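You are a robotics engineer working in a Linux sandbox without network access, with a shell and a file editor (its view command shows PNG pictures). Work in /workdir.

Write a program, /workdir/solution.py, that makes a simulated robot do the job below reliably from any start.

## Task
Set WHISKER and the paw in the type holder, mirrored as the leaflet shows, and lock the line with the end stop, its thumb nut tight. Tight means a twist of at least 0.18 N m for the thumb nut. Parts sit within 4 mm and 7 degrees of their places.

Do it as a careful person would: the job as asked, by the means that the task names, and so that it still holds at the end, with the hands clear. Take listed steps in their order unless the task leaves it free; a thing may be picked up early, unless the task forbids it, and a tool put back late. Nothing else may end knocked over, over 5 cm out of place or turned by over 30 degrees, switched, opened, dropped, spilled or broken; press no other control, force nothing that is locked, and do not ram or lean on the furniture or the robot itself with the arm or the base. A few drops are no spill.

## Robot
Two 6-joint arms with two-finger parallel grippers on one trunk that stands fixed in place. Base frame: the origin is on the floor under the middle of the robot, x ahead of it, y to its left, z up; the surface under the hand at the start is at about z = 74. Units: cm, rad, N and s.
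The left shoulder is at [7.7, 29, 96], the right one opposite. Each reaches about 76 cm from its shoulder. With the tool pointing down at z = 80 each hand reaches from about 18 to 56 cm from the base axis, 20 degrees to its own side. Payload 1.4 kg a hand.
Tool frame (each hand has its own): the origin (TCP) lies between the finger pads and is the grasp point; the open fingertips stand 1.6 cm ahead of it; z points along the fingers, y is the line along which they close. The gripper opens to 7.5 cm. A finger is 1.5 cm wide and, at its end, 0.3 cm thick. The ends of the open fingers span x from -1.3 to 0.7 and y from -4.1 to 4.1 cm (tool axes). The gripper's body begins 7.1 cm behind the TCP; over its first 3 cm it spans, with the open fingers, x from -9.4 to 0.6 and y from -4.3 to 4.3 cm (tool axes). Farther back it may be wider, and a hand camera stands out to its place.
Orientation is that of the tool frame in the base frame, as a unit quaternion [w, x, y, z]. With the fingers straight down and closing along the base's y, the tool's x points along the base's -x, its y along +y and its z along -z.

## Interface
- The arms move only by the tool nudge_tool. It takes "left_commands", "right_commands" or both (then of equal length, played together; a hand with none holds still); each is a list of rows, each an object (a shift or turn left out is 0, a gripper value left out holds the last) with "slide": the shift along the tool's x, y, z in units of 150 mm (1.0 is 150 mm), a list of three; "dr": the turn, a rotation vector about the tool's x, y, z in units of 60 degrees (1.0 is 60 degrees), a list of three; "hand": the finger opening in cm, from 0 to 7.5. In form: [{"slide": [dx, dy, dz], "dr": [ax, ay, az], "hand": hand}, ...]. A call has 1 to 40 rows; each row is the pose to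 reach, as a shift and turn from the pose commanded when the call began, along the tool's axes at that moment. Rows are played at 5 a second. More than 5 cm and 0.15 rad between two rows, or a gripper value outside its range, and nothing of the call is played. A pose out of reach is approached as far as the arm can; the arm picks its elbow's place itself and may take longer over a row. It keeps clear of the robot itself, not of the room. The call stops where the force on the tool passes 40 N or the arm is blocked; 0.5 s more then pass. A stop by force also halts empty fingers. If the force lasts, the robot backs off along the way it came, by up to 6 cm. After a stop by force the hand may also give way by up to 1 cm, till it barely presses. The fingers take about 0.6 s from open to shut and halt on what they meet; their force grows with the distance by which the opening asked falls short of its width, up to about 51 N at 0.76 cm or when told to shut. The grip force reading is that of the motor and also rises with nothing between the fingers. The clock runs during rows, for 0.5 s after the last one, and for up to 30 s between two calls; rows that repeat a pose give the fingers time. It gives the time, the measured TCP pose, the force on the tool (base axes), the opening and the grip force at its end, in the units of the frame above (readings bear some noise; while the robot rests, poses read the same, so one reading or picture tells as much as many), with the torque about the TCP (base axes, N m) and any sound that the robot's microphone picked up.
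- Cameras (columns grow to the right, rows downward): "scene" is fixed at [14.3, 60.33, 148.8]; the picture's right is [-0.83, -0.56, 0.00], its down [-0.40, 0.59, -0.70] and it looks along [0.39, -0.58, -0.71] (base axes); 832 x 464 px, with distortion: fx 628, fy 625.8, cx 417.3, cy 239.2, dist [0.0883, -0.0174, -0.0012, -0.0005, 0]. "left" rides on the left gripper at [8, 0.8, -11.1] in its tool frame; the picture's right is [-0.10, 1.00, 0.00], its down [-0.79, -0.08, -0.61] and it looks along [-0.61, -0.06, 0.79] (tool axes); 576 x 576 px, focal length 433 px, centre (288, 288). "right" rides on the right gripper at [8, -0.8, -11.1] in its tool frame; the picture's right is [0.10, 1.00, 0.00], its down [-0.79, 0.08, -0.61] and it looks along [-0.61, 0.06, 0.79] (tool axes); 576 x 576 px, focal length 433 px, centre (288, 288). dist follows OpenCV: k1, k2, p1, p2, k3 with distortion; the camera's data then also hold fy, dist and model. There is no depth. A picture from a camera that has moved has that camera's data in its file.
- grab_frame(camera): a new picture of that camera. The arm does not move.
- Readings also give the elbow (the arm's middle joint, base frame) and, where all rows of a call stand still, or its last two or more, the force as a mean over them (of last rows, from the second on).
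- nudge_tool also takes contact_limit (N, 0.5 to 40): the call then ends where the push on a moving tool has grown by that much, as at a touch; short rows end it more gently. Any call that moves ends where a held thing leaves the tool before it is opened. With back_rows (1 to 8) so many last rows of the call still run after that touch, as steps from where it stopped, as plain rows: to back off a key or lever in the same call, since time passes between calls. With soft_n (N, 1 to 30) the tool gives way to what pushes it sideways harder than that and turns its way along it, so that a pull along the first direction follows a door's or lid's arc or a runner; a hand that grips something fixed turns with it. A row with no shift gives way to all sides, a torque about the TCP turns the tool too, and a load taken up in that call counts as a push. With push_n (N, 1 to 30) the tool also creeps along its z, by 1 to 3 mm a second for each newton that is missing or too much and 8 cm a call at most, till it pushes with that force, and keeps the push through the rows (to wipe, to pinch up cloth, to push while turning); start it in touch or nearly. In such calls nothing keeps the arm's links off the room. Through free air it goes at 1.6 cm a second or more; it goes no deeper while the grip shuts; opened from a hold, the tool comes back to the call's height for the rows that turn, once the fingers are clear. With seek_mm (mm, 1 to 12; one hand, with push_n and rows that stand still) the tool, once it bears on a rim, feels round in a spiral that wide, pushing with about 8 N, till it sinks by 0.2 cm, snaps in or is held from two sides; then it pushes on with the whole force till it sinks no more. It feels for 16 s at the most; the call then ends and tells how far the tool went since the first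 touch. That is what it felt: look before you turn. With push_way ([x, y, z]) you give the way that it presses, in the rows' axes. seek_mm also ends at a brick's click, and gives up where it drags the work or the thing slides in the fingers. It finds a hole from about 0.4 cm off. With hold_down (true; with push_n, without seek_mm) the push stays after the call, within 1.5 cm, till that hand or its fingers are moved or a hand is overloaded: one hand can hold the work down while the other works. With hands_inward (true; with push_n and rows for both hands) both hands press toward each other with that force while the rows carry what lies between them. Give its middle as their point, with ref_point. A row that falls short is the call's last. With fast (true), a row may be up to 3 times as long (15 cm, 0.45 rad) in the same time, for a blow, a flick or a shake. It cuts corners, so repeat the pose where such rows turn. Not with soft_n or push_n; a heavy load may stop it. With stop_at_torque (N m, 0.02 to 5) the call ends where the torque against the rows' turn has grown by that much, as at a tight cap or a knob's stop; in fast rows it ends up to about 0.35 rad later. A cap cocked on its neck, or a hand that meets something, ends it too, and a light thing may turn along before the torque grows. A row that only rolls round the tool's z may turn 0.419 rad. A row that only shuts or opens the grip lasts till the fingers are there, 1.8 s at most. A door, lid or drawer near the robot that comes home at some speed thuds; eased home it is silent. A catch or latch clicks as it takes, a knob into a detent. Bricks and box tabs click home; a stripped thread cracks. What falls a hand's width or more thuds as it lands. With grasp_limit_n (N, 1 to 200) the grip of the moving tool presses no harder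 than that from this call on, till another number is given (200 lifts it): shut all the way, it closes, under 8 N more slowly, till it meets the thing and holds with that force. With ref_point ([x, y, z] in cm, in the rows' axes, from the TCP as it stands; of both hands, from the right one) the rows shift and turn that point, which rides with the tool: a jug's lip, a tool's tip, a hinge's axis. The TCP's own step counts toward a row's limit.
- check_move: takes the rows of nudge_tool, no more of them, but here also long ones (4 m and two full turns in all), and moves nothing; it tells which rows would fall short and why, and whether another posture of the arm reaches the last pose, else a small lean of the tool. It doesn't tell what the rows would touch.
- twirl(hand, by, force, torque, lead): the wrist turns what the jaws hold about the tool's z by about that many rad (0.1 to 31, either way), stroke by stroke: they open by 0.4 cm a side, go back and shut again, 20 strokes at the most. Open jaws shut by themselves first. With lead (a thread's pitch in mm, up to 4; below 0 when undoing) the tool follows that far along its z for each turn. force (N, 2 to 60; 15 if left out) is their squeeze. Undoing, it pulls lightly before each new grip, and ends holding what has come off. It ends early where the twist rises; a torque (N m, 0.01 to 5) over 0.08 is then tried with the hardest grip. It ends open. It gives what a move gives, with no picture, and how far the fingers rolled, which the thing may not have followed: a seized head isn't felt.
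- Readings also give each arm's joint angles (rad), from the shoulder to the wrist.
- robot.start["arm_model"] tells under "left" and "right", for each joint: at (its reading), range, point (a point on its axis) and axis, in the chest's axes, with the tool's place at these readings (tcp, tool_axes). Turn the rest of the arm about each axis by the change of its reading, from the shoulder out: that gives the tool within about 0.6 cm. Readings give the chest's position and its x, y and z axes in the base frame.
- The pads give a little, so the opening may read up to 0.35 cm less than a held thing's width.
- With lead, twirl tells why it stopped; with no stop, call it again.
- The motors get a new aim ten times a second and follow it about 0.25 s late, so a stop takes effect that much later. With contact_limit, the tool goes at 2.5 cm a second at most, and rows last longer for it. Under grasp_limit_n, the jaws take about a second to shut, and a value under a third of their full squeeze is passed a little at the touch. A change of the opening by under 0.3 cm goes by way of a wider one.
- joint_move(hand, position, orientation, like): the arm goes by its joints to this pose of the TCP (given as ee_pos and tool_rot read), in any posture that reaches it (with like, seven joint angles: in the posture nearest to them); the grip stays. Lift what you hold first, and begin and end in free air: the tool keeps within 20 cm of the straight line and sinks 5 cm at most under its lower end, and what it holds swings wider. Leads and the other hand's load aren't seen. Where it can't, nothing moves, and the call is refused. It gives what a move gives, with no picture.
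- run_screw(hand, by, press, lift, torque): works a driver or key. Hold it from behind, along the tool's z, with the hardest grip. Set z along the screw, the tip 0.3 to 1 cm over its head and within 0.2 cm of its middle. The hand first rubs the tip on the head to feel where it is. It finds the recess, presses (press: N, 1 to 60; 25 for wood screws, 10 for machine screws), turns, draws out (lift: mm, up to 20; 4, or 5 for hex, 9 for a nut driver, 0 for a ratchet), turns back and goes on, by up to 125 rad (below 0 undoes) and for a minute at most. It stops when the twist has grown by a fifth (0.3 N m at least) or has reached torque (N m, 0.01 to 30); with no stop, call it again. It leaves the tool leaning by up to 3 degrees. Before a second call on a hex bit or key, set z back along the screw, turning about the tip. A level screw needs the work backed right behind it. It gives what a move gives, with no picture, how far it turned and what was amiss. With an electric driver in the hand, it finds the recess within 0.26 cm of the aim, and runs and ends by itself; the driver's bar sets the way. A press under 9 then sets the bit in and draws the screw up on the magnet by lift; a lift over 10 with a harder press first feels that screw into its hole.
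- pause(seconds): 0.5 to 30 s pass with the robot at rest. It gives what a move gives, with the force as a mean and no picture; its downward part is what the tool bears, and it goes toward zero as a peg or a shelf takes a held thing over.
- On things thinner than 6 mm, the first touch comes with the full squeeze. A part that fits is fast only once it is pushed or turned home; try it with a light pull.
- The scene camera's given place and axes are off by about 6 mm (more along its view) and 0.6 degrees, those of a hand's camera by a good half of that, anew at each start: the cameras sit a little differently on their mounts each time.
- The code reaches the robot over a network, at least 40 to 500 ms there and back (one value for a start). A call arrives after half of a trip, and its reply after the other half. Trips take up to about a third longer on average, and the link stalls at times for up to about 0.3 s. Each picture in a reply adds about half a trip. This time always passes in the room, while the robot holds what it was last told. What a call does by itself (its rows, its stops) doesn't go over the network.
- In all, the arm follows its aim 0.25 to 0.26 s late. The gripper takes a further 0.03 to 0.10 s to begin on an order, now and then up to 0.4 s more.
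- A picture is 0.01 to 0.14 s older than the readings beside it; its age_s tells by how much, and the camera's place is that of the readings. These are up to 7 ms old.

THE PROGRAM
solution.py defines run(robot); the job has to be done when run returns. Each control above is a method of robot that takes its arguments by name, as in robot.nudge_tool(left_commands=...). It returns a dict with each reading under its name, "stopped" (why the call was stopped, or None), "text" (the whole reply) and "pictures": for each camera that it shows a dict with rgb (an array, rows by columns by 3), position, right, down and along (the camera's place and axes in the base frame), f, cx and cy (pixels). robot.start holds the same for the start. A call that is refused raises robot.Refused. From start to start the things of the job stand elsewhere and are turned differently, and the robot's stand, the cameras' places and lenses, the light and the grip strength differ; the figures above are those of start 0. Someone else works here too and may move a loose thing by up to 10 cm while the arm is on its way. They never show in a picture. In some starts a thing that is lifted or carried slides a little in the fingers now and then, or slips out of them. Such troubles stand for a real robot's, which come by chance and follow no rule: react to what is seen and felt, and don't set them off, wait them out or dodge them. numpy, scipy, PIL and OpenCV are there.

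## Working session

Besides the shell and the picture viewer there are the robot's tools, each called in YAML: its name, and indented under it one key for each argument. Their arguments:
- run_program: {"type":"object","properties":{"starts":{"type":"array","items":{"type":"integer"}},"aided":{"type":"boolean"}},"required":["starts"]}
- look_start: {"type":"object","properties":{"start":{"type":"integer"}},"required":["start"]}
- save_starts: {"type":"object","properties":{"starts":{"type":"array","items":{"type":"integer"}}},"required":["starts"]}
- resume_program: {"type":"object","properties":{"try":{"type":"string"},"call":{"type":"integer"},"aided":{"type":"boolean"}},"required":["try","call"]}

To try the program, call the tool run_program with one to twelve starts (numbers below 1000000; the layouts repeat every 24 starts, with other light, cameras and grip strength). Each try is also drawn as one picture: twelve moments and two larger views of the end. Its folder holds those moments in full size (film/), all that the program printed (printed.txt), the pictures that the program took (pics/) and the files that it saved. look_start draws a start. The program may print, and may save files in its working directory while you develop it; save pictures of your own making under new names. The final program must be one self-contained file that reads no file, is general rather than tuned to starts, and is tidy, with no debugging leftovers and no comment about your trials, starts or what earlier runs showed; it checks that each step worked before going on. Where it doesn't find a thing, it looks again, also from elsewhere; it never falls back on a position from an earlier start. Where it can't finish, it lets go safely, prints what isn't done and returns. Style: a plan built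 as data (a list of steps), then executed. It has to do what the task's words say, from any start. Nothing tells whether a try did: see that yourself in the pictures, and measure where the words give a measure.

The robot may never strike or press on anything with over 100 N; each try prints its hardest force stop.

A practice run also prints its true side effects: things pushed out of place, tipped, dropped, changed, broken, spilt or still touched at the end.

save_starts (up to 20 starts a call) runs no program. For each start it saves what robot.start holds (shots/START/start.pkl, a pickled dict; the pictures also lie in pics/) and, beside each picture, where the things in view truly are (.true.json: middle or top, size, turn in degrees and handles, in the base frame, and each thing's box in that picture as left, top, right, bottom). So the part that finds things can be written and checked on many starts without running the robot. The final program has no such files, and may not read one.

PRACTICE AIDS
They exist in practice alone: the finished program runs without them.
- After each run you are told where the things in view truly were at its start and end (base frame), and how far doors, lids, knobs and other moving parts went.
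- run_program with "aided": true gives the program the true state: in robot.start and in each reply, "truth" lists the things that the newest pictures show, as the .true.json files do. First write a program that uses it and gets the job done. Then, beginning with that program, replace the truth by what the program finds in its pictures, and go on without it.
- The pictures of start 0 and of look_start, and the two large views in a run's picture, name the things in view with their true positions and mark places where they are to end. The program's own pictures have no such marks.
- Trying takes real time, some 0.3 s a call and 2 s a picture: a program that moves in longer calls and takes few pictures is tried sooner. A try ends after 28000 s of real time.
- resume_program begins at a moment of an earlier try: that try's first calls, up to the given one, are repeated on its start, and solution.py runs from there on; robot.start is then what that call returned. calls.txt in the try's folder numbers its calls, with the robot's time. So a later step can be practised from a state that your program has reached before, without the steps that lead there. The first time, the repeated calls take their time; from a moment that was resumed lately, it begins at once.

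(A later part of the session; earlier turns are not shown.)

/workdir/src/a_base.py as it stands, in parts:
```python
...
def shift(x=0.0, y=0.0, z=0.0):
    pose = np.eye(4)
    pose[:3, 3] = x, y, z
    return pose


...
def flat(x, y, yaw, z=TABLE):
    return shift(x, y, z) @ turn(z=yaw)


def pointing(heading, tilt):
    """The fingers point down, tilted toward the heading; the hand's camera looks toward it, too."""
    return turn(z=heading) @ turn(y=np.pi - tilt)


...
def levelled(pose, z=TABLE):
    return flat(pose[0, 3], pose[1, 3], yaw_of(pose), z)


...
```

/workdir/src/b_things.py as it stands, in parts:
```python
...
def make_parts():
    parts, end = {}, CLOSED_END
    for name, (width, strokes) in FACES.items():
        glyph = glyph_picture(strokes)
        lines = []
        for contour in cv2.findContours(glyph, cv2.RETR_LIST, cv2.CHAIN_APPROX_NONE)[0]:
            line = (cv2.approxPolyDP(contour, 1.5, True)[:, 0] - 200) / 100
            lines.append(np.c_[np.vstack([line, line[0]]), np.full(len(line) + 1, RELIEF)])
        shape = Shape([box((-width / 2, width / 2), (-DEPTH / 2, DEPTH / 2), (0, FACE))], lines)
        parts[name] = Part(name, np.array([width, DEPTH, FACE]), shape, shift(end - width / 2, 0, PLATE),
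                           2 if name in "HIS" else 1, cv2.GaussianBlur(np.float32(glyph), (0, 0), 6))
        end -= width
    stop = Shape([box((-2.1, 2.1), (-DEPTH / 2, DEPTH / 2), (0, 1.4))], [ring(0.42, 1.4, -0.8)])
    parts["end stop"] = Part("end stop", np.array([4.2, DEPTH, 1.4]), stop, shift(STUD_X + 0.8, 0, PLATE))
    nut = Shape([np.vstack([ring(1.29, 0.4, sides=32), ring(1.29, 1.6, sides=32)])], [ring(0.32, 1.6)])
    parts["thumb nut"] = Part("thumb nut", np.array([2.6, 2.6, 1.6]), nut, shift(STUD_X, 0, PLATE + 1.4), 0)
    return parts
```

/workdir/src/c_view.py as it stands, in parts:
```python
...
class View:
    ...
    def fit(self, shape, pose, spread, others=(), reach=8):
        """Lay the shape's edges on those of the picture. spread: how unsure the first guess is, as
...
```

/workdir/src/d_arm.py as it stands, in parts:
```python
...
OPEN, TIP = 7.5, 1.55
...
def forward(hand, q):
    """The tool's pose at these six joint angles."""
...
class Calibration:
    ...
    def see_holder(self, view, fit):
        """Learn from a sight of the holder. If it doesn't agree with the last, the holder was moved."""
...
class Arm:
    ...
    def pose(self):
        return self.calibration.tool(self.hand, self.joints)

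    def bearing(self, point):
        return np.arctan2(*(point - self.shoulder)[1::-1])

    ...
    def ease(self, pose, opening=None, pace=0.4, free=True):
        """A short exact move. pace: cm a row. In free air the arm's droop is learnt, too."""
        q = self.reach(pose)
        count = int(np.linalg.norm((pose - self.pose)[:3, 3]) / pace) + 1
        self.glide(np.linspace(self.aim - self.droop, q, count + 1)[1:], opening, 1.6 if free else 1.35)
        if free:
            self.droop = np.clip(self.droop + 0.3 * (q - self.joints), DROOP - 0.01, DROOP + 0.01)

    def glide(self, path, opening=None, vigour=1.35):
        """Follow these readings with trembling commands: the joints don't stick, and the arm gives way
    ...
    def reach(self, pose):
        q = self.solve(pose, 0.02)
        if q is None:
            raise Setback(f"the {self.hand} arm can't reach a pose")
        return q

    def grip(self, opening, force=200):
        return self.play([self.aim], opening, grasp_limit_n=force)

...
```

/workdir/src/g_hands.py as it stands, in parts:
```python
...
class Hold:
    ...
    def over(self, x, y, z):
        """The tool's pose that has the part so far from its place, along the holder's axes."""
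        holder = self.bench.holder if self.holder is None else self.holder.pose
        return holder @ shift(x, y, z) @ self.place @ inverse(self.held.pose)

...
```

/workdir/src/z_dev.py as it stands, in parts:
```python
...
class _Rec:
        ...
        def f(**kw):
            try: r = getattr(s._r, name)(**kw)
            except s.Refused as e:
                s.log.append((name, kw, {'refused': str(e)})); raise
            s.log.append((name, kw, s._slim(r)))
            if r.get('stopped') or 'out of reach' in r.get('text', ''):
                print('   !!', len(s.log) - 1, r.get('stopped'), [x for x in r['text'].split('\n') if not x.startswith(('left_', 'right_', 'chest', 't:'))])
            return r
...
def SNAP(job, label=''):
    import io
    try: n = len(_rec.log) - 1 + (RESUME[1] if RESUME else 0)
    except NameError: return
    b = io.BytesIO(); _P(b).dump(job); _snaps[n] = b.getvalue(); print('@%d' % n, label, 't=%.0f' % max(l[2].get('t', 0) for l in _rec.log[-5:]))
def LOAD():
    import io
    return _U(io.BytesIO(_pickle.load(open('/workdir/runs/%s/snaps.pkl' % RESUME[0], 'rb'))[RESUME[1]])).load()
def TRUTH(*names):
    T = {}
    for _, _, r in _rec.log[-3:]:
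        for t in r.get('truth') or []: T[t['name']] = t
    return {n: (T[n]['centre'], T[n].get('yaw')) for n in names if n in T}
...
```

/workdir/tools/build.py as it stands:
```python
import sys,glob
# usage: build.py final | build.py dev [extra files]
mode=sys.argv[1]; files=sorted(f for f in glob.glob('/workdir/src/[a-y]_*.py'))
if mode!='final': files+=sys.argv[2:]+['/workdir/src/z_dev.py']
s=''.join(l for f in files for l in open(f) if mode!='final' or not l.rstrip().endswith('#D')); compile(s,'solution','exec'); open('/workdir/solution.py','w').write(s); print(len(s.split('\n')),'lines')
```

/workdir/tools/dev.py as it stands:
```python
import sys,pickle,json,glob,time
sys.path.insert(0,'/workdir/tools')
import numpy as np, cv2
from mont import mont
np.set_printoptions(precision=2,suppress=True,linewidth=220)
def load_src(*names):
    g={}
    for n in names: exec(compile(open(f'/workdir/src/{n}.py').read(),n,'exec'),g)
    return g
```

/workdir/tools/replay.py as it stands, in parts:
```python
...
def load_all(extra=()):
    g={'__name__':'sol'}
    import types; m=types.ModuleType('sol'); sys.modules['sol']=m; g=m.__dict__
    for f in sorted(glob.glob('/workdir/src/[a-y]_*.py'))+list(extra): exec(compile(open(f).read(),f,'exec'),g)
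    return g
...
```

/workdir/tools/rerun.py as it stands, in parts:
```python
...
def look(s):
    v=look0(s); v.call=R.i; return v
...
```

resume_program:
  try: "024_start21"
  call: 165
  aided: true

```text
start 21: the program ran to its end; ended at 547 s after 79 calls; force stops 0; side effects: type nut is still touched; picture: runs/025_start21/film.png
truly, at the start (base frame, cm): type holder middle [38.4, 5.7, 76.0], turned 86.0 degrees; brass w type middle [34.5, 26.0, 75.1], turned -138.0 degrees; brass h type middle [28.1, 30.1, 75.1], turned 163.0 degrees; brass i type middle [47.0, -0.1, 75.1], turned -28.0 degrees; brass s type middle [48.4, 10.2, 75.1], turned 89.0 degrees; brass k type middle [28.3, 1.3, 75.1], turned 82.0 degrees; brass e type middle [51.3, -4.1, 75.1], turned -80.0 degrees; brass r type middle [42.5, 20.0, 75.1], turned -58.0 degrees; brass paw type middle [28.8, 17.8, 75.1], turned 66.0 degrees; end stop middle [53.6, 16.9, 74.7], turned 2.0 degrees; thumb nut middle [42.0, -15.8, 74.8], turned 135.0 degrees; black leather ring middle [39.8, 34.0, 74.6], turned -90.0 degrees; steel pommel middle [47.3, 33.5, 74.6], turned -90.0 degrees; red leather ring middle [39.8, 40.5, 74.6], turned -90.0 degrees; collar middle [30.3, -27.8, 74.8], turned 110.0 degrees; brown leather ring middle [47.3, 40.5, 74.6], turned -90.0 degrees
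truly, at the end (base frame, cm): type holder middle [37.0, 5.7, 76.0], turned 75.0 degrees; brass w type middle [34.5, 26.0, 75.1], turned -138.0 degrees; brass h type middle [28.1, 30.1, 75.1], turned 163.0 degrees; brass i type middle [47.0, -0.1, 75.1], turned -28.0 degrees; brass s type middle [48.4, 10.2, 75.1], turned 89.0 degrees; brass k type middle [28.3, 1.3, 75.1], turned 82.0 degrees; brass e type middle [51.3, -4.1, 75.1], turned -80.0 degrees; brass r type middle [42.5, 20.0, 75.1], turned -58.0 degrees; brass paw type middle [28.8, 17.8, 75.1], turned 66.0 degrees; end stop middle [35.3, -0.9, 75.9], turned 75.0 degrees; thumb nut middle [35.1, -1.7, 77.4], turned 170.0 degrees; black leather ring middle [32.3, 40.5, 74.6], turned -90.0 degrees; purse middle [38.1, -27.8, 74.9], turned -86.0 degrees; collar middle [30.3, -27.8, 74.8], turned 110.0 degrees; beige leather ring middle [33.8, 47.0, 74.6], turned -90.0 degrees; key case middle [45.4, -27.8, 74.9], turned -95.0 degrees
0.05] {'thumb nut': ([37.7, -2.0, 77.9], 155.0), 'type holder': ([38.3, 5.6, 76.0], 85.0)}
@182 grip t=347
     F [-1.9, -0.1, -0.3] T [0.12, -0.07, 0.04] lag 0.010 2.59 6.9 [] [-0.4   0.22 -0.22]
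3 fit 0.87 [-0.3   0.03 -0.05] {'thumb nut': ([37.4, -2.0, 77.8], -42.0), 'type holder': ([38.2, 5.6, 76.0], 84.0)}
@188 grip t=366
     F [-0.5, -0.3, -1.2] T [0.04, 0.06, 0.09] lag 0.007 2.66 7.3 [] [-0.4   0.08 -0.2 ]
4 fit 0.92 [-0.3   0.02 -0.05] {'thumb nut': ([37.1, -2.0, 77.8], 123.0), 'type holder': ([38.0, 5.6, 76.0], 83.0)}
@194 grip t=386
     F [-0.8, 0.4, 0.5] T [0.04, 0.02, 0.0] lag 0.010 2.59 5.9 [] [-0.41  0.19 -0.22]
5 fit 0.85 [-0.18 -0.04 -0.02] {'thumb nut': ([36.8, -1.9, 77.7], -71.0), 'type holder': ([37.9, 5.6, 76.0], 82.0)}
@200 grip t=406
     F [-0.9, 0.4, -0.2] T [0.05, 0.03, 0.03] lag 0.008 2.66 6.7 [] [-0.36  0.23 -0.15]
6 fit 0.89 [-0.25  0.1  -0.11] {'thumb nut': ([36.7, -1.9, 77.7], 95.0), 'type holder': ([37.8, 5.7, 76.0], 81.0)}
@206 grip t=424
     F [-2.5, -0.7, 0.4] T [0.04, -0.03, 0.06] lag 0.011 2.59 7.5 [] [-0.47  0.21 -0.22]
7 fit 0.89 [-0.33  0.07  0.01] {'thumb nut': ([36.3, -1.9, 77.6], -101.0), 'type holder': ([37.6, 5.7, 76.0], 80.0)}
@212 grip t=444
     F [0.4, -0.9, 0.3] T [0.02, -0.02, 0.04] lag 0.011 2.66 7.9 [] [-0.37  0.18 -0.15]
8 fit 0.93 [-0.21  0.01 -0.07] {'thumb nut': ([36.1, -1.9, 77.6], 66.0), 'type holder': ([37.5, 5.7, 76.0], 79.0)}
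@218 grip t=463
     F [-0.9, 0.1, 0.3] T [0.0, -0.02, 0.02] lag 0.010 2.59 7.1 [] [-0.31  0.1  -0.14]
9 fit 0.91 [-0.2  -0.05 -0.08] {'thumb nut': ([35.8, -1.9, 77.5], -130.0), 'type holder': ([37.4, 5.7, 76.0], 78.0)}
@224 grip t=482
     F [-0.5, 0.2, 0.0] T [0.0, -0.01, 0.07] lag 0.009 2.66 8.4 [] [-0.32  0.18 -0.2 ]
10 fit 0.90 [-0.2   0.08 -0.08] {'thumb nut': ([35.7, -1.8, 77.5], 34.0), 'type holder': ([37.3, 5.7, 76.0], 78.0)}
@230 grip t=501
     F [-1.8, -0.8, -0.5] T [0.05, -0.02, 0.11] lag 0.009 2.59 5.3 [] [-0.34  0.2  -0.35]
11 fit 0.91 [-0.16  0.06 -0.07] {'thumb nut': ([35.6, -1.8, 77.4], -160.0), 'type holder': ([37.2, 5.7, 76.0], 77.0)}
@236 grip t=521
     F [1.7, 2.1, -1.5] T [-0.02, 0.01, 0.07] lag 0.017 2.63 4.9 [] [-0.27 -0.07 -0.43]
12 fit 0.88 [-0.28  0.03  0.03] {'thumb nut': ([35.2, -1.7, 77.4], 174.0), 'type holder': ([37.1, 5.7, 76.0], 76.0)}
@242 grip t=540
     F [-0.3, 0.0, -0.4] T [0.0, -0.01, 0.09] lag 0.011 2.59 5.2 [] [-0.2  -0.03 -0.45]
{'thumb nut': ([35.1, -1.7, 77.4], 170.0), 'type holder': ([37.0, 5.7, 76.0], 75.0)}
@244 end t=547
```

```bash
cd /workdir && cat > exp/nut2.py <<'E'

RESUME=('025_start21',244)
def tq(arm): r=arm.reading; return 'F',r[arm.hand+'_wrist_force'],'T',r[arm.hand+'_wrist_torque'],'lag',((arm.aim-arm.joints)*1000).round(),arm.opening,r[arm.hand+'_gripper_force'],[x for x in r['text'].split('\n') if 'sound' in x or 'heard' in x]
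def run(robot):
    job=LOAD(); bench=job.bench; hold=job.hold; arm=hold.arm; part=hold.part
    nut=job.nut; G=shift(z=0.75+TIP)@pointing(0,0)
    def tool(a,up=0): return flat(*nut[:2,3],arm.bearing(nut[:3,3])+a,nut[2,3]+up)@G
    a=-1.75; b0=0.6
    arm.grip(4.6)
    arm.glide([arm.reach(tool(a,1.0)),arm.reach(tool(a,2.0))]+[arm.reach(tool(b,2.0)) for b in np.linspace(a,b0,int(abs(a-b0)/0.25)+2)[1:]],vigour=1.6)
    v=arm.look(); f=v.fit(part.shape,nut,[0.3,0.3,0.25,0.01,0.01,1e-4],reach=14); nut=levelled(f.pose,f.pose[2,3]); job.nut=nut
    arm.ease(tool(b0)); arm.grip(0,200); SNAP(job,'grip'); print(*tq(arm))
    for b in b0-np.arange(0,0.62,0.04):
        arm.glide([arm.reach(tool(b))]); arm.look(); T=TRUTH('thumb nut','type holder'); print('%.2f'%(b0-b),*tq(arm),T['thumb nut'],T['type holder'][1])
E
python3 tools/build.py dev exp/job0.py exp/nut2.py
```

```text
1427 lines
```

resume_program:
  try: "025_start21"
  call: 244
  aided: true

```text
start 21: the program ran to its end; ended at 598 s after 37 calls; force stops 0; side effects: type nut is still touched; picture: runs/026_start21/film.png
truly, at the start (base frame, cm): type holder middle [38.4, 5.7, 76.0], turned 86.0 degrees; brass w type middle [34.5, 26.0, 75.1], turned -138.0 degrees; brass h type middle [28.1, 30.1, 75.1], turned 163.0 degrees; brass i type middle [47.0, -0.1, 75.1], turned -28.0 degrees; brass s type middle [48.4, 10.2, 75.1], turned 89.0 degrees; brass k type middle [28.3, 1.3, 75.1], turned 82.0 degrees; brass e type middle [51.3, -4.1, 75.1], turned -80.0 degrees; brass r type middle [42.5, 20.0, 75.1], turned -58.0 degrees; brass paw type middle [28.8, 17.8, 75.1], turned 66.0 degrees; end stop middle [53.6, 16.9, 74.7], turned 2.0 degrees; thumb nut middle [42.0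, -15.8, 74.8], turned 135.0 degrees; black leather ring middle [39.8, 34.0, 74.6], turned -90.0 degrees; steel pommel middle [47.3, 33.5, 74.6], turned -90.0 degrees; red leather ring middle [39.8, 40.5, 74.6], turned -90.0 degrees; collar middle [30.3, -27.8, 74.8], turned 110.0 degrees; brown leather ring middle [47.3, 40.5, 74.6], turned -90.0 degrees
truly, at the end (base frame, cm): type holder middle [38.5, 5.3, 76.0], turned 60.0 degrees; brass w type middle [34.5, 26.0, 75.1], turned -138.0 degrees; brass h type middle [28.1, 30.1, 75.1], turned 163.0 degrees; brass i type middle [47.0, -0.1, 75.1], turned -28.0 degrees; brass s type middle [48.4, 10.2, 75.1], turned 89.0 degrees; brass k type middle [28.3, 1.3, 75.1], turned 82.0 degrees; brass e type middle [51.3, -4.1, 75.1], turned -80.0 degrees; brass r type middle [42.5, 20.0, 75.1], turned -58.0 degrees; brass paw type middle [28.8, 17.8, 75.1], turned 66.0 degrees; end stop middle [35.1, -0.7, 75.9], turned 60.0 degrees; thumb nut middle [34.6, -1.4, 77.4], turned 141.0 degrees; black leather ring middle [32.3, 40.5, 74.6], turned -90.0 degrees; purse middle [38.1, -27.8, 74.9], turned -86.0 degrees; beige leather ring middle [33.8, 47.0, 74.6], turned -90.0 degrees; key case middle [45.4, -27.8, 74.9], turned -95.0 degrees; red leather ring middle [39.8, 40.5, 74.6], turned -90.0 degrees
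@249 grip t=558
F [0.3, 0.3, -0.1] T [0.02, -0.06, 0.0] lag [-0. -4. -4.  4. -1. -2.] 2.59 57.0 []
0.00 F [0.5, 2.5, 0.5] T [-0.09, -0.02, -0.04] lag [ 3. -5. -6.  6. -1. -2.] 2.59 56.4 [] ([35.1, -1.7, 77.4], 170.0) 75.0
0.04 F [-1.3, -1.0, -0.4] T [-0.06, -0.14, 0.14] lag [ -0. -10.   3.  -6.  -4.  16.] 2.59 57.0 [] ([35.1, -1.7, 77.4], 169.0) 75.0
0.08 F [-0.3, -1.5, 0.4] T [-0.08, 0.14, 0.15] lag [-2. -4. -7.  2. -4. 19.] 2.59 56.6 [] ([35.0, -1.7, 77.4], 167.0) 74.0
0.12 F [0.7, -0.3, -0.5] T [-0.06, -0.02, 0.18] lag [-1. -5. -5. -1. -2. 24.] 2.59 57.3 [] ([35.0, -1.7, 77.4], 165.0) 74.0
0.16 F [0.8, 1.9, 0.0] T [-0.1, 0.15, 0.18] lag [-1. -6. -4. -3. -3. 27.] 2.59 57.5 [] ([35.0, -1.7, 77.4], 163.0) 73.0
0.20 F [-1.0, 0.0, -0.3] T [-0.09, -0.1, 0.23] lag [-3. -6. -4. -4. -2. 30.] 2.59 57.0 [] ([34.9, -1.7, 77.4], 161.0) 73.0
0.24 F [-0.4, -0.8, -1.7] T [-0.1, -0.11, 0.16] lag [ -4.  -3. -10.  -1.  -0.  27.] 2.59 56.7 [] ([34.8, -1.7, 77.4], 159.0) 72.0
0.28 F [-2.7, -0.7, -0.2] T [-0.15, -0.1, 0.15] lag [ -4. -13.   8. -18.   1.  27.] 2.59 57.1 [] ([34.7, -1.7, 77.4], 157.0) 71.0
0.32 F [1.6, 2.6, 1.3] T [-0.19, -0.12, 0.13] lag [ -6. -16.  12. -22.  -0.  26.] 2.59 57.1 [] ([34.7, -1.6, 77.4], 155.0) 69.0
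0.36 F [-0.9, -0.8, -1.3] T [-0.1, -0.15, 0.25] lag [ -5.  -9.   1. -10.   2.  29.] 2.59 57.1 [] ([34.7, -1.6, 77.4], 153.0) 68.0
0.40 F [1.0, 1.2, -1.0] T [-0.14, -0.03, 0.17] lag [ -7. -10.   3. -11.   3.  25.] 2.59 57.2 [] ([34.7, -1.5, 77.4], 151.0) 66.0
0.44 F [-3.0, -1.3, -0.1] T [-0.12, -0.02, 0.2] lag [-7. -7. -3. -6.  5. 26.] 2.59 56.8 [] ([34.7, -1.5, 77.4], 149.0) 65.0
0.48 F [-3.3, -0.8, -1.1] T [-0.07, -0.06, 0.13] lag [-7. -9.  1. -8.  7. 24.] 2.59 57.3 [] ([34.6, -1.4, 77.4], 146.0) 63.0
0.52 F [2.4, 3.4, 0.3] T [-0.13, -0.05, 0.22] lag [-10. -15.  10. -14.   5.  25.] 2.59 57.5 [] ([34.6, -1.4, 77.4], 144.0) 62.0
0.56 F [-0.8, 0.2, -0.5] T [-0.13, -0.04, 0.21] lag [-9. -9.  0. -5.  7. 27.] 2.59 57.0 [] ([34.6, -1.4, 77.4], 142.0) 61.0
0.60 F [-2.4, -0.8, -0.6] T [-0.11, -0.05, 0.28] lag [-9. -4. -9.  4.  8. 33.] 2.59 56.6 [] ([34.6, -1.4, 77.4], 141.0) 60.0
```

```bash
cd /workdir && cat > exp/nut2.py <<'E'

RESUME=('026_start21',249)
def tq(arm): r=arm.reading; return 'F',r[arm.hand+'_wrist_force'],'T',r[arm.hand+'_wrist_torque'],'lag',((arm.aim-arm.joints)*1000).round(),arm.opening,r[arm.hand+'_gripper_force'],[x for x in r['text'].split('\n') if 'sound' in x or 'heard' in x]
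def run(robot):
    job=LOAD(); bench=job.bench; hold=job.hold; arm=hold.arm; part=hold.part
    nut=job.nut; G=shift(z=0.75+TIP)@pointing(0,0)
    def tool(a,up=0): return flat(*nut[:2,3],arm.bearing(nut[:3,3])+a,nut[2,3]+up)@G
    b0=0.6
    def press(q,F):
        J=np.array([(forward(arm.hand,q+1e-4*e)-forward(arm.hand,q))[2,3]/1e-4 for e in np.eye(6)])/100
        return q-F*J/np.array([80,80,80,10,10,7.3])
    for F in (4,8,12):
        arm.glide([press(arm.reach(tool(b0)),F)]); arm.look(); T=TRUTH('thumb nut','type holder'); print(F,*tq(arm),T['thumb nut'],T['type holder'][1])
    for b in b0-np.arange(0.1,1.25,0.1):
        arm.glide([press(arm.reach(tool(b)),12)]); arm.look(); T=TRUTH('thumb nut','type holder'); print('%.2f'%(b0-b),*tq(arm),T['thumb nut'],T['type holder'][1])
E
python3 tools/build.py dev exp/job0.py exp/nut2.py
python3 - <<'E'
# joint stiffness from logs: regress reported wrench on joint lag
import sys; sys.path.insert(0,'/workdir/tools')
from replay import *
g=load_all()
import re,ast
A=[];B=[]
for l in open('/workdir/runs/026_start21/printed.txt'):
    print(l[:0],end='')
E
```

```text
1428 lines
```

resume_program:
  try: "026_start21"
  call: 249
  aided: true

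```text
start 21: the program ran to its end; ended at 596 s after 30 calls; force stops 0; side effects: type nut is still touched; picture: runs/027_start21/film.png
truly, at the start (base frame, cm): type holder middle [38.4, 5.7, 76.0], turned 86.0 degrees; brass w type middle [34.5, 26.0, 75.1], turned -138.0 degrees; brass h type middle [28.1, 30.1, 75.1], turned 163.0 degrees; brass i type middle [47.0, -0.1, 75.1], turned -28.0 degrees; brass s type middle [48.4, 10.2, 75.1], turned 89.0 degrees; brass k type middle [28.3, 1.3, 75.1], turned 82.0 degrees; brass e type middle [51.3, -4.1, 75.1], turned -80.0 degrees; brass r type middle [42.5, 20.0, 75.1], turned -58.0 degrees; brass paw type middle [28.8, 17.8, 75.1], turned 66.0 degrees; end stop middle [53.6, 16.9, 74.7], turned 2.0 degrees; thumb nut middle [42.0, -15.8, 74.8], turned 135.0 degrees; black leather ring middle [39.8, 34.0, 74.6], turned -90.0 degrees; steel pommel middle [47.3, 33.5, 74.6], turned -90.0 degrees; red leather ring middle [39.8, 40.5, 74.6], turned -90.0 degrees; collar middle [30.3, -27.8, 74.8], turned 110.0 degrees; brown leather ring middle [47.3, 40.5, 74.6], turned -90.0 degrees
truly, at the end (base frame, cm): type holder middle [39.1, 4.4, 76.0], turned 57.0 degrees; brass w type middle [34.5, 26.0, 75.1], turned -138.0 degrees; brass h type middle [28.1, 30.1, 75.1], turned 163.0 degrees; brass i type middle [47.0, -0.1, 75.1], turned -28.0 degrees; brass s type middle [48.4, 10.2, 75.1], turned 89.0 degrees; brass k type middle [28.3, 1.3, 75.1], turned 82.0 degrees; brass r type middle [42.5, 20.0, 75.1], turned -58.0 degrees; brass paw type middle [28.8, 17.8, 75.1], turned 66.0 degrees; end stop middle [35.4, -1.4, 75.9], turned 57.0 degrees; thumb nut middle [34.9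, -2.1, 77.4], turned 124.0 degrees; black leather ring middle [32.3, 40.5, 74.6], turned -90.0 degrees; purse middle [38.1, -27.8, 74.9], turned -86.0 degrees; collar middle [30.3, -27.8, 74.8], turned 110.0 degrees; beige leather ring middle [33.8, 47.0, 74.6], turned -90.0 degrees; key case middle [45.4, -27.8, 74.9], turned -95.0 degrees; red leather ring middle [39.8, 40.5, 74.6], turned -90.0 degrees
4 F [1.4, 2.3, 3.6] T [-0.06, -0.19, -0.06] lag [ 2. 14.  3. -5. -8. -2.] 2.59 57.0 [] ([35.1, -1.7, 77.4], 170.0) 75.0
8 F [0.4, 1.2, 6.2] T [0.03, -0.16, 0.01] lag [ -0.  27.  22. -26. -16.  -4.] 2.59 56.8 [] ([35.1, -1.7, 77.4], 170.0) 75.0
12 F [-2.8, -3.1, 10.4] T [-0.04, 0.02, 0.0] lag [ -0.  51.  19. -24. -18.  -1.] 2.59 57.1 [] ([35.1, -1.7, 77.4], 170.0) 75.0
0.10 F [0.2, -0.3, 11.1] T [-0.08, -0.14, 0.16] lag [ -2.  43.  33. -42. -20.  27.] 2.59 57.5 [] ([35.1, -1.7, 77.4], 167.0) 75.0
0.20 F [-1.2, -1.8, 9.6] T [-0.11, 0.12, 0.23] lag [ -3.  51.  19. -32. -14.  42.] 2.59 57.4 [] ([35.1, -1.7, 77.4], 162.0) 75.0
0.30 F [0.1, -0.2, 10.4] T [-0.03, -0.05, 0.37] lag [ -6.  50.  20. -34. -15.  49.] 2.59 56.4 [] ([35.1, -1.7, 77.4], 158.0) 75.0
0.40 F [-0.6, 0.1, 10.2] T [-0.04, 0.08, 0.42] lag [ -6.  53.  14. -30. -10.  53.] 2.59 57.1 [] ([35.1, -1.7, 77.4], 153.0) 74.0
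0.50 F [-1.6, -1.9, 9.7] T [-0.01, -0.03, 0.4] lag [ -8.  42.  33. -50. -12.  54.] 2.59 57.1 [] ([35.0, -1.8, 77.4], 149.0) 72.0
0.60 F [3.3, 3.3, 12.2] T [-0.12, 0.08, 0.48] lag [ -9.  41.  33. -50.  -8.  57.] 2.59 57.1 [] ([35.0, -1.8, 77.4], 145.0) 70.0
0.70 F [0.0, 0.5, 10.7] T [-0.13, -0.06, 0.42] lag [ -8.  47.  24. -40.  -5.  56.] 2.55 57.0 [] ([35.0, -1.9, 77.4], 142.0) 68.0
0.80 F [2.2, 0.8, 10.3] T [-0.07, 0.11, 0.32] lag [ -5.  42.  31. -44.   4.  42.] 2.52 57.6 [] ([35.0, -1.9, 77.4], 141.0) 68.0
0.90 F [-1.8, -1.1, 9.7] T [-0.1, 0.09, 0.5] lag [ -8.  44.  27. -37.   3.  63.] 2.55 57.2 [] ([35.0, -1.9, 77.4], 139.0) 67.0
1.00 F [-1.9, -1.4, 8.5] T [0.0, -0.02, 0.47] lag [ -8.  42.  30. -38.   7.  62.] 2.55 56.7 [] ([35.0, -1.9, 77.4], 134.0) 64.0
1.10 F [0.3, -0.8, 10.0] T [0.27, -0.02, 0.53] lag [ -7.  40.  33. -39.  11.  63.] 2.55 57.4 [] ([35.0, -2.0, 77.4], 129.0) 61.0
1.20 F [-0.4, -2.2, 9.9] T [-0.08, -0.08, 0.44] lag [ -6.  45.  23. -28.  13.  57.] 2.55 56.4 [] ([34.9, -2.1, 77.4], 124.0) 57.0
```

```bash
cd /workdir && cat > exp/nut2.py <<'E'

RESUME=('020_start21',119)
def run(robot):
    job=LOAD(); bench=job.bench; hold=job.hold; arm=hold.arm; part=hold.part
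    rng=np.random.default_rng(1)
    for k in range(12):
        press,vig=[(0.3,1.35),(0.3,1.7),(0.5,1.7)][k%3]
        if k%3==0: e=rng.normal(size=2); e*=0.2/np.linalg.norm(e)
        arm.ease(hold.over(*e,2.1),pace=0.4); arm.ease(hold.over(*e,2.1)); off=hold.see_holder(0.1)
        base=hold.over(*e,1.0); arm.ease(base,pace=0.25,free=False); miss=(arm.pose-base)[:3,3]; rest=arm.pose[2,3]
        if miss[2]<0.25: print(k,'direct',miss); continue
        base[2,3]=rest-press; res=[]
        for r0,r1 in ((0.1,0.4),(0.4,0.6),(0.6,0.1)):
            path=[arm.reach(shift(r*np.cos(a),r*np.sin(a))@base) for r,a in zip(np.linspace(r0,r1,32),np.linspace(0,6*np.pi,32))]
            arm.glide(path,vigour=vig); d=arm.pose[2,3]-rest; res.append(round(d,2))
            if d<-0.15: break
        arm.look(); print(k,press,vig,e,miss,'->',res,TRUTH('thumb nut','type holder'))
        arm.ease(shift(z=0.9)@arm.pose,pace=0.3,free=False)
E
python3 tools/build.py dev exp/job0.py exp/nut2.py
```

```text
1431 lines
```

resume_program:
  try: "020_start21"
  call: 119
  aided: true

```text
start 21: the program ran to its end; ended at 564 s after 94 calls; force stops 0; side effects: type nut is still touched; picture: runs/028_start21/film.png
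truly, at the start (base frame, cm): type holder middle [38.4, 5.7, 76.0], turned 86.0 degrees; brass w type middle [34.5, 26.0, 75.1], turned -138.0 degrees; brass h type middle [28.1, 30.1, 75.1], turned 163.0 degrees; brass i type middle [47.0, -0.1, 75.1], turned -28.0 degrees; brass s type middle [48.4, 10.2, 75.1], turned 89.0 degrees; brass k type middle [28.3, 1.3, 75.1], turned 82.0 degrees; brass e type middle [51.3, -4.1, 75.1], turned -80.0 degrees; brass r type middle [42.5, 20.0, 75.1], turned -58.0 degrees; brass paw type middle [28.8, 17.8, 75.1], turned 66.0 degrees; end stop middle [53.6, 16.9, 74.7], turned 2.0 degrees; thumb nut middle [42.0, -15.8, 74.8], turned 135.0 degrees; black leather ring middle [39.8, 34.0, 74.6], turned -90.0 degrees; steel pommel middle [47.3, 33.5, 74.6], turned -90.0 degrees; red leather ring middle [39.8, 40.5, 74.6], turned -90.0 degrees; collar middle [30.3, -27.8, 74.8], turned 110.0 degrees; brown leather ring middle [47.3, 40.5, 74.6], turned -90.0 degrees
truly, at the end (base frame, cm): type holder middle [38.5, 5.5, 76.0], turned 86.0 degrees; brass w type middle [34.5, 26.0, 75.1], turned -138.0 degrees; brass h type middle [28.1, 30.1, 75.1], turned 163.0 degrees; brass i type middle [47.0, -0.1, 75.1], turned -28.0 degrees; brass s type middle [48.4, 10.2, 75.1], turned 89.0 degrees; brass k type middle [28.3, 1.3, 75.1], turned 82.0 degrees; brass e type middle [51.3, -4.1, 75.1], turned -80.0 degrees; brass r type middle [42.5, 20.0, 75.1], turned -58.0 degrees; brass paw type middle [28.8, 17.8, 75.1], turned 66.0 degrees; end stop middle [38.1, -1.3, 75.9], turned 86.0 degrees; thumb nut middle [38.0, -2.2, 78.7], turned -170.0 degrees; black leather ring middle [32.3, 40.5, 74.6], turned -90.0 degrees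; purse middle [38.1, -27.8, 74.9], turned -86.0 degrees; key case middle [45.4, -27.8, 74.9], turned -95.0 degrees; collar middle [30.3, -27.8, 74.8], turned 110.0 degrees; beige leather ring middle [33.8, 47.0, 74.6], turned -90.0 degrees
truly, parts that move: order box right front ear turns from 90 (shut) to 0 (open) degrees: -0 at the start, -0 to -0 on the way, -0 at the end; order box right side turns from 90 (shut) to 0 (open) degrees: 0 at the start, 0 to 0 on the way, 0 at the end; order box inner wall turns from 90 (shut) to 0 (open) degrees: -0 at the start, -0 to -0 on the way, -0 at the end
(0.0), np.float64(0.11)] {'thumb nut': ([38.3, -1.8, 78.9], -169.0), 'type holder': ([38.4, 5.7, 76.0], 86.0)}
   hold 0.89 0.63 [0.   0.   0.02] 0.9 | holder 0.61 [0.06 0.1  0.02] sd 0.03 | at [-0.06 -0.33  2.22] [-0.2 -0.1 -0.2] | err [0.03 0.01 0.12]
4 0.3 1.7 [ 0.05 -0.19] [0.12 0.06 0.53] -> [np.float64(0.0), np.float64(-0.01), np.float64(0.0)] {'thumb nut': ([38.4, -1.6, 78.8], -169.0), 'type holder': ([38.4, 5.6, 76.0], 85.0)}
   hold 0.84 0.64 [-0.02  0.    0.01] 1.3 | holder 0.59 [0.03 0.11 0.05] sd 0.03 | at [ 0.08 -0.31  2.07] [0.3 0.4 0.2] | err [-0.04  0.04  0.17]
5 direct [-0.14 -0.04  0.07]
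   hold 0.84 0.64 [-0.03  0.01  0.01] 1.0 | holder 0.67 [-0.06 -0.04  0.01] sd 0.02 | at [0.26 0.08 2.23] [0.2 0.3 0. ] | err [-0.02  0.02  0.13]
6 0.3 1.35 [0.18 0.09] [-0.03  0.11  0.5 ] -> [np.float64(0.05), np.float64(0.07), np.float64(-0.0)] {'thumb nut': ([38.0, -1.6, 78.8], -170.0), 'type holder': ([38.4, 5.6, 76.0], 85.0)}
   hold 0.89 0.63 [-0.04  0.    0.03] 1.4 | holder 0.66 [ 0.08  0.03 -0.01] sd 0.03 | at [0.07 0.22 1.98] [ 0.4  0.4 -0. ] | err [0.   0.08 0.18]
7 0.3 1.7 [0.18 0.09] [0.06 0.17 0.51] -> [np.float64(0.0), np.float64(-0.48)] {'thumb nut': ([38.6, -1.4, 78.3], -169.0), 'type holder': ([38.4, 5.6, 76.0], 85.0)}
   hold 0.91 0.63 [-0.03 -0.    0.01] 1.0 | holder 0.68 [-0.09 -0.09 -0.03] sd 0.02 | at [0.36 0.32 2.04] [0.3 0.5 0.1] | err [-0.1   0.04  0.14]
8 0.5 1.7 [0.18 0.09] [-0.21  0.04  0.52] -> [np.float64(0.01), np.float64(-0.01), np.float64(-0.76)] {'thumb nut': ([37.7, -2.0, 78.0], -170.0), 'type holder': ([38.4, 5.6, 76.0], 85.0)}
   hold 0.86 0.63 [-0.02 -0.    0.06] 1.3 | holder 0.68 [ 0.08  0.09 -0.02] sd 0.03 | at [-0.09  0.01  2.32] [-0.1 -0.3 -0.1] | err [-0.08  0.07  0.12]
9 0.3 1.35 [-0.14  0.15] [0.07 0.07 0.32] -> [np.float64(-0.33)] {'thumb nut': ([37.8, -2.0, 78.2], -169.0), 'type holder': ([38.4, 5.6, 76.0], 85.0)}
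   hold 0.87 0.64 [ 0.   -0.    0.04] 1.1 | holder 0.66 [-0.04 -0.07 -0.07] sd 0.03 | at [-0.24  0.45  1.72] [ 0.2 -0.1 -0.3] | err [0.01 0.13 0.22]
10 0.3 1.7 [-0.14  0.15] [-0.01  0.04  0.55] -> [np.float64(-0.21)] {'thumb nut': ([37.9, -2.1, 78.6], -169.0), 'type holder': ([38.4, 5.6, 76.0], 85.0)}
   hold 0.84 0.64 [-0.02 -0.    0.06] 0.7 | holder 0.67 [-0.1  -0.11  0.02] sd 0.02 | at [-0.12  0.23  1.97] [ 0.1 -0.   0.1] | err [-0.09  0.1   0.17]
11 0.5 1.7 [-0.14  0.15] [0.06 0.01 0.27] -> [np.float64(-0.47)] {'thumb nut': ([38.0, -2.1, 78.0], -170.0), 'type holder': ([38.5, 5.5, 76.0], 86.0)}
```

```bash
cd /workdir && sed -i 's/ring(1.29, 0.4, sides=32), ring(1.29, 1.6, sides=32)/ring(1.312, 0.4, sides=32), ring(1.312, 1.6, sides=32)/' src/b_things.py && cat > exp/nut2.py <<'E'

RESUME=('020_start21',119)
def run(robot):
    job=LOAD(); bench=job.bench; hold=job.hold; arm=hold.arm; part=hold.part; part.shape=make_parts()['thumb nut'].shape
    hold.held.cov=hold.held.cov+np.diag([.2,.2,.2,0,0,0])**2
    rng=np.random.default_rng(1)
    for k in range(8):
        e=rng.normal(size=2); e*=0.3/np.linalg.norm(e)
        arm.ease(hold.over(*e,2.1),pace=0.4); off=hold.see_holder(0.1)
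        aim=np.zeros(2)
        for n in range(10):
            arm.ease(hold.over(*aim,0.85),pace=0.25,free=False); off=hold.see_holder(0.05)
            if off[2]<1.15: break
            aim-=np.clip(1.3*off[:2],-0.3,0.3)
        print('=====',k,n,off[:3],TRUTH('thumb nut','type holder'))
        arm.ease(shift(z=1.0)@arm.pose,pace=0.3,free=False)
E
python3 tools/build.py dev exp/job0.py exp/nut2.py
```

```text
1429 lines
```

resume_program:
  try: "020_start21"
  call: 119
  aided: true

```text
start 21: the program ran to its end; ended at 337 s after 66 calls; force stops 0; side effects: type nut is still touched; picture: runs/029_start21/film.png
truly, at the start (base frame, cm): type holder middle [38.4, 5.7, 76.0], turned 86.0 degrees; brass w type middle [34.5, 26.0, 75.1], turned -138.0 degrees; brass h type middle [28.1, 30.1, 75.1], turned 163.0 degrees; brass i type middle [47.0, -0.1, 75.1], turned -28.0 degrees; brass s type middle [48.4, 10.2, 75.1], turned 89.0 degrees; brass k type middle [28.3, 1.3, 75.1], turned 82.0 degrees; brass e type middle [51.3, -4.1, 75.1], turned -80.0 degrees; brass r type middle [42.5, 20.0, 75.1], turned -58.0 degrees; brass paw type middle [28.8, 17.8, 75.1], turned 66.0 degrees; end stop middle [53.6, 16.9, 74.7], turned 2.0 degrees; thumb nut middle [42.0, -15.8, 74.8], turned 135.0 degrees; black leather ring middle [39.8, 34.0, 74.6], turned -90.0 degrees; steel pommel middle [47.3, 33.5, 74.6], turned -90.0 degrees; red leather ring middle [39.8, 40.5, 74.6], turned -90.0 degrees; collar middle [30.3, -27.8, 74.8], turned 110.0 degrees; brown leather ring middle [47.3, 40.5, 74.6], turned -90.0 degrees
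truly, at the end (base frame, cm): type holder middle [38.4, 5.6, 76.0], turned 86.0 degrees; brass w type middle [34.5, 26.0, 75.1], turned -138.0 degrees; brass h type middle [28.1, 30.1, 75.1], turned 163.0 degrees; brass i type middle [47.0, -0.1, 75.1], turned -28.0 degrees; brass s type middle [48.4, 10.2, 75.1], turned 89.0 degrees; brass k type middle [28.3, 1.3, 75.1], turned 82.0 degrees; brass e type middle [51.3, -4.1, 75.1], turned -80.0 degrees; brass r type middle [42.5, 20.0, 75.1], turned -58.0 degrees; brass paw type middle [28.8, 17.8, 75.1], turned 66.0 degrees; end stop middle [37.9, -1.2, 75.9], turned 86.0 degrees; thumb nut middle [38.2, -1.8, 79.7], turned -169.0 degrees; black leather ring middle [32.3, 40.5, 74.6], turned -90.0 degrees; purse middle [38.1, -27.8, 74.9], turned -86.0 degrees; beige leather ring middle [33.8, 47.0, 74.6], turned -90.0 degrees; key case middle [45.4, -27.8, 74.9], turned -95.0 degrees; red leather ring middle [39.8, 40.5, 74.6], turned -90.0 degrees
64 [-0.06 -0.04 -0.01] sd 0.02 | at [0.17 0.07 1.47] [ 0.  -0.8  0.2] | err [ 0.08 -0.01  0.07]
   hold 0.93 0.63 [ 0. -0.  0.] 0.0 | holder 0.66 [-0.05 -0.01  0.04] sd 0.02 | at [0.01 0.02 0.7 ] [ 0.4 -0.9 -0. ] | err [ 0.03 -0.05  0.1 ]
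===== 4 2 [0.01 0.02 0.7 ] {'thumb nut': ([37.9, -2.0, 78.0], -169.0), 'type holder': ([38.5, 5.6, 76.0], 86.0)}
   hold 0.94 0.63 [ 0.02  0.01 -0.02] 0.0 | holder 0.67 [ 0.1   0.22 -0.01] sd 0.03 | at [-0.17  0.12  1.73] [ 0.2  0.1 -0.3] | err [ 0.06 -0.13  0.13]
   hold 0.95 0.63 [-0.    0.    0.01] 0.0 | holder 0.65 [ 0.09 -0.02 -0.04] sd 0.02 | at [-0.14  0.18  1.48] [ 0.2  0.  -0.2] | err [-0.01 -0.08  0.08]
   hold 0.87 0.63 [-0.01 -0.    0.02] 0.2 | holder 0.64 [-0.04  0.    0.01] sd 0.02 | at [ 0.07 -0.01  1.32] [0.1 0.1 0.1] | err [ 0.08 -0.07  0.02]
   hold 0.94 0.63 [-0.   -0.    0.02] 0.8 | holder 0.62 [-0.08 -0.04  0.03] sd 0.02 | at [-0.01 -0.04  0.72] [ 0.1  0.1 -0.1] | err [ 0.01 -0.11  0.12]
===== 5 2 [-0.01 -0.04  0.72] {'thumb nut': ([37.9, -2.0, 78.0], -169.0), 'type holder': ([38.5, 5.6, 76.0], 86.0)}
   hold 0.89 0.63 [ 0.02  0.   -0.01] 0.8 | holder 0.64 [-0.11 -0.09  0.  ] sd 0.03 | at [-0.3   0.2   1.76] [0.1 0.1 0.2] | err [ 0.02 -0.05  0.16]
   hold 0.93 0.63 [ 0.03  0.01 -0.01] 0.9 | holder 0.63 [0.21 0.11 0.01] sd 0.03 | at [-0.2  -0.13  1.44] [-0.2 -0.3  0.1] | err [ 0.1  -0.07  0.04]
   hold 0.87 0.63 [ 0.01 -0.    0.01] 0.5 | holder 0.65 [0.09 0.07 0.  ] sd 0.02 | at [ 0.06 -0.05  1.36] [-0.2 -0.1 -0.2] | err [-0.03 -0.02  0.06]
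   hold 0.94 0.62 [ 0.01 -0.    0.02] 1.0 | holder 0.62 [-0.02  0.06  0.05] sd 0.02 | at [-0.05  0.01  0.7 ] [-0.2  0.4  0.2] | err [-0.04 -0.06  0.1 ]
===== 6 2 [-0.05  0.01  0.7 ] {'thumb nut': ([37.8, -2.0, 78.0], -169.0), 'type holder': ([38.4, 5.6, 76.0], 86.0)}
   hold 0.88 0.63 [ 0.04  0.   -0.02] 1.1 | holder 0.67 [-0.1  -0.04 -0.08] sd 0.03 | at [-0.04  0.42  2.14] [-0.  -0.3  0. ] | err [-0.   -0.05  0.04]
   hold 0.91 0.63 [ 0.01 -0.    0.01] 0.7 | holder 0.65 [-0.01 -0.16 -0.02] sd 0.02 | at [0.18 0.14 1.49] [-0.2 -0.4  0.2] | err [-0.   -0.04  0.09]
   hold 0.87 0.63 [0.   0.   0.01] 0.5 | holder 0.63 [-0.11 -0.04  0.01] sd 0.02 | at [ 0.16 -0.    1.49] [-0.2 -0.5  0.2] | err [0.06 0.02 0.09]
   hold 0.91 0.63 [0.01 0.   0.  ] 0.5 | holder 0.59 [ 0.05 -0.01  0.01] sd 0.03 | at [-0.05 -0.05  1.12] [ 0.2 -0.8  0. ] | err [ 0.05 -0.01  0.12]
===== 7 2 [-0.05 -0.05  1.12] {'thumb nut': ([37.9, -2.1, 78.4], -169.0), 'type holder': ([38.4, 5.6, 76.0], 86.0)}
```

```bash
cd /workdir && sed -e 's/.*| at/at/' runs/029*/printed.txt | cut -c1-150
```

```text
at [0.28 0.16 1.91] [ 0.1  0.1 -0.2] | err [ 0.1  -0.02  0.11]
at [-0.02  0.32  1.48] [0.4 0.1 0. ] | err [ 0.11 -0.04  0.08]
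at [ 0.01 -0.02  0.87] [0.5 0.  0. ] | err [ 0.12 -0.08  0.17]
===== 0 1 [ 0.01 -0.02  0.87] {'thumb nut': ([37.9, -2.0, 78.1], -168.0), 'type holder': ([38.5, 5.7, 76.0], 86.0)}
at [-0.12 -0.35  2.29] [-0.1  0.   0.2] | err [ 0.07 -0.1   0.09]
at [-0.21 -0.25  1.46] [-0.4 -0.4 -0.2] | err [ 0.09 -0.1   0.06]
at [0.05 0.05 1.17] [-0.5  0.2 -0.2] | err [ 0.07 -0.02  0.07]
at [0.05 0.04 0.9 ] [-0.5  0.3 -0.1] | err [ 0.06 -0.03  0.1 ]
===== 1 2 [0.05 0.04 0.9 ] {'thumb nut': ([37.8, -1.9, 78.2], -169.0), 'type holder': ([38.4, 5.7, 76.0], 86.0)}
at [ 0.39 -0.08  2.18] [-0.5 -0.2 -0.2] | err [0.09 0.03 0.08]
at [0.18 0.11 1.44] [ 0.1 -0.4  0.3] | err [ 0.1  -0.06  0.04]
at [ 0.03 -0.04  1.07] [-0.1 -0.3  0.4] | err [ 0.13 -0.01  0.07]
===== 2 1 [ 0.03 -0.04  1.07] {'thumb nut': ([37.9, -2.0, 78.4], -168.0), 'type holder': ([38.4, 5.7, 76.0], 86.0)}
at [-0.18 -0.02  2.27] [-0.  -0.2 -0. ] | err [ 0.13 -0.06  0.07]
at [ 0.03 -0.02  1.32] [-0.2 -0.3 -0.1] | err [0.14 0.02 0.02]
at [ 0.05 -0.05  0.95] [-0.1 -0.  -0.3] | err [ 0.15 -0.02  0.05]
===== 3 1 [ 0.05 -0.05  0.95] {'thumb nut': ([37.9, -2.0, 78.3], -169.0), 'type holder': ([38.4, 5.7, 76.0], 86.0)}
at [-0.01  0.26  2.03] [ 0.3  0.3 -0.1] | err [ 0.12 -0.    0.13]
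at [0.24 0.12 1.46] [ 0.  -0.1  0.1] | err [ 0.16 -0.05  0.06]
at [0.17 0.07 1.47] [ 0.  -0.8  0.2] | err [ 0.08 -0.01  0.07]
at [0.01 0.02 0.7 ] [ 0.4 -0.9 -0. ] | err [ 0.03 -0.05  0.1 ]
===== 4 2 [0.01 0.02 0.7 ] {'thumb nut': ([37.9, -2.0, 78.0], -169.0), 'type holder': ([38.5, 5.6, 76.0], 86.0)}
at [-0.17  0.12  1.73] [ 0.2  0.1 -0.3] | err [ 0.06 -0.13  0.13]
at [-0.14  0.18  1.48] [ 0.2  0.  -0.2] | err [-0.01 -0.08  0.08]
at [ 0.07 -0.01  1.32] [0.1 0.1 0.1] | err [ 0.08 -0.07  0.02]
at [-0.01 -0.04  0.72] [ 0.1  0.1 -0.1] | err [ 0.01 -0.11  0.12]
===== 5 2 [-0.01 -0.04  0.72] {'thumb nut': ([37.9, -2.0, 78.0], -169.0), 'type holder': ([38.5, 5.6, 76.0], 86.0)}
at [-0.3   0.2   1.76] [0.1 0.1 0.2] | err [ 0.02 -0.05  0.16]
at [-0.2  -0.13  1.44] [-0.2 -0.3  0.1] | err [ 0.1  -0.07  0.04]
at [ 0.06 -0.05  1.36] [-0.2 -0.1 -0.2] | err [-0.03 -0.02  0.06]
at [-0.05  0.01  0.7 ] [-0.2  0.4  0.2] | err [-0.04 -0.06  0.1 ]
===== 6 2 [-0.05  0.01  0.7 ] {'thumb nut': ([37.8, -2.0, 78.0], -169.0), 'type holder': ([38.4, 5.6, 76.0], 86.0)}
at [-0.04  0.42  2.14] [-0.  -0.3  0. ] | err [-0.   -0.05  0.04]
at [0.18 0.14 1.49] [-0.2 -0.4  0.2] | err [-0.   -0.04  0.09]
at [ 0.16 -0.    1.49] [-0.2 -0.5  0.2] | err [0.06 0.02 0.09]
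at [-0.05 -0.05  1.12] [ 0.2 -0.8  0. ] | err [ 0.05 -0.01  0.12]
===== 7 2 [-0.05 -0.05  1.12] {'thumb nut': ([37.9, -2.1, 78.4], -169.0), 'type holder': ([38.4, 5.6, 76.0], 86.0)}
```

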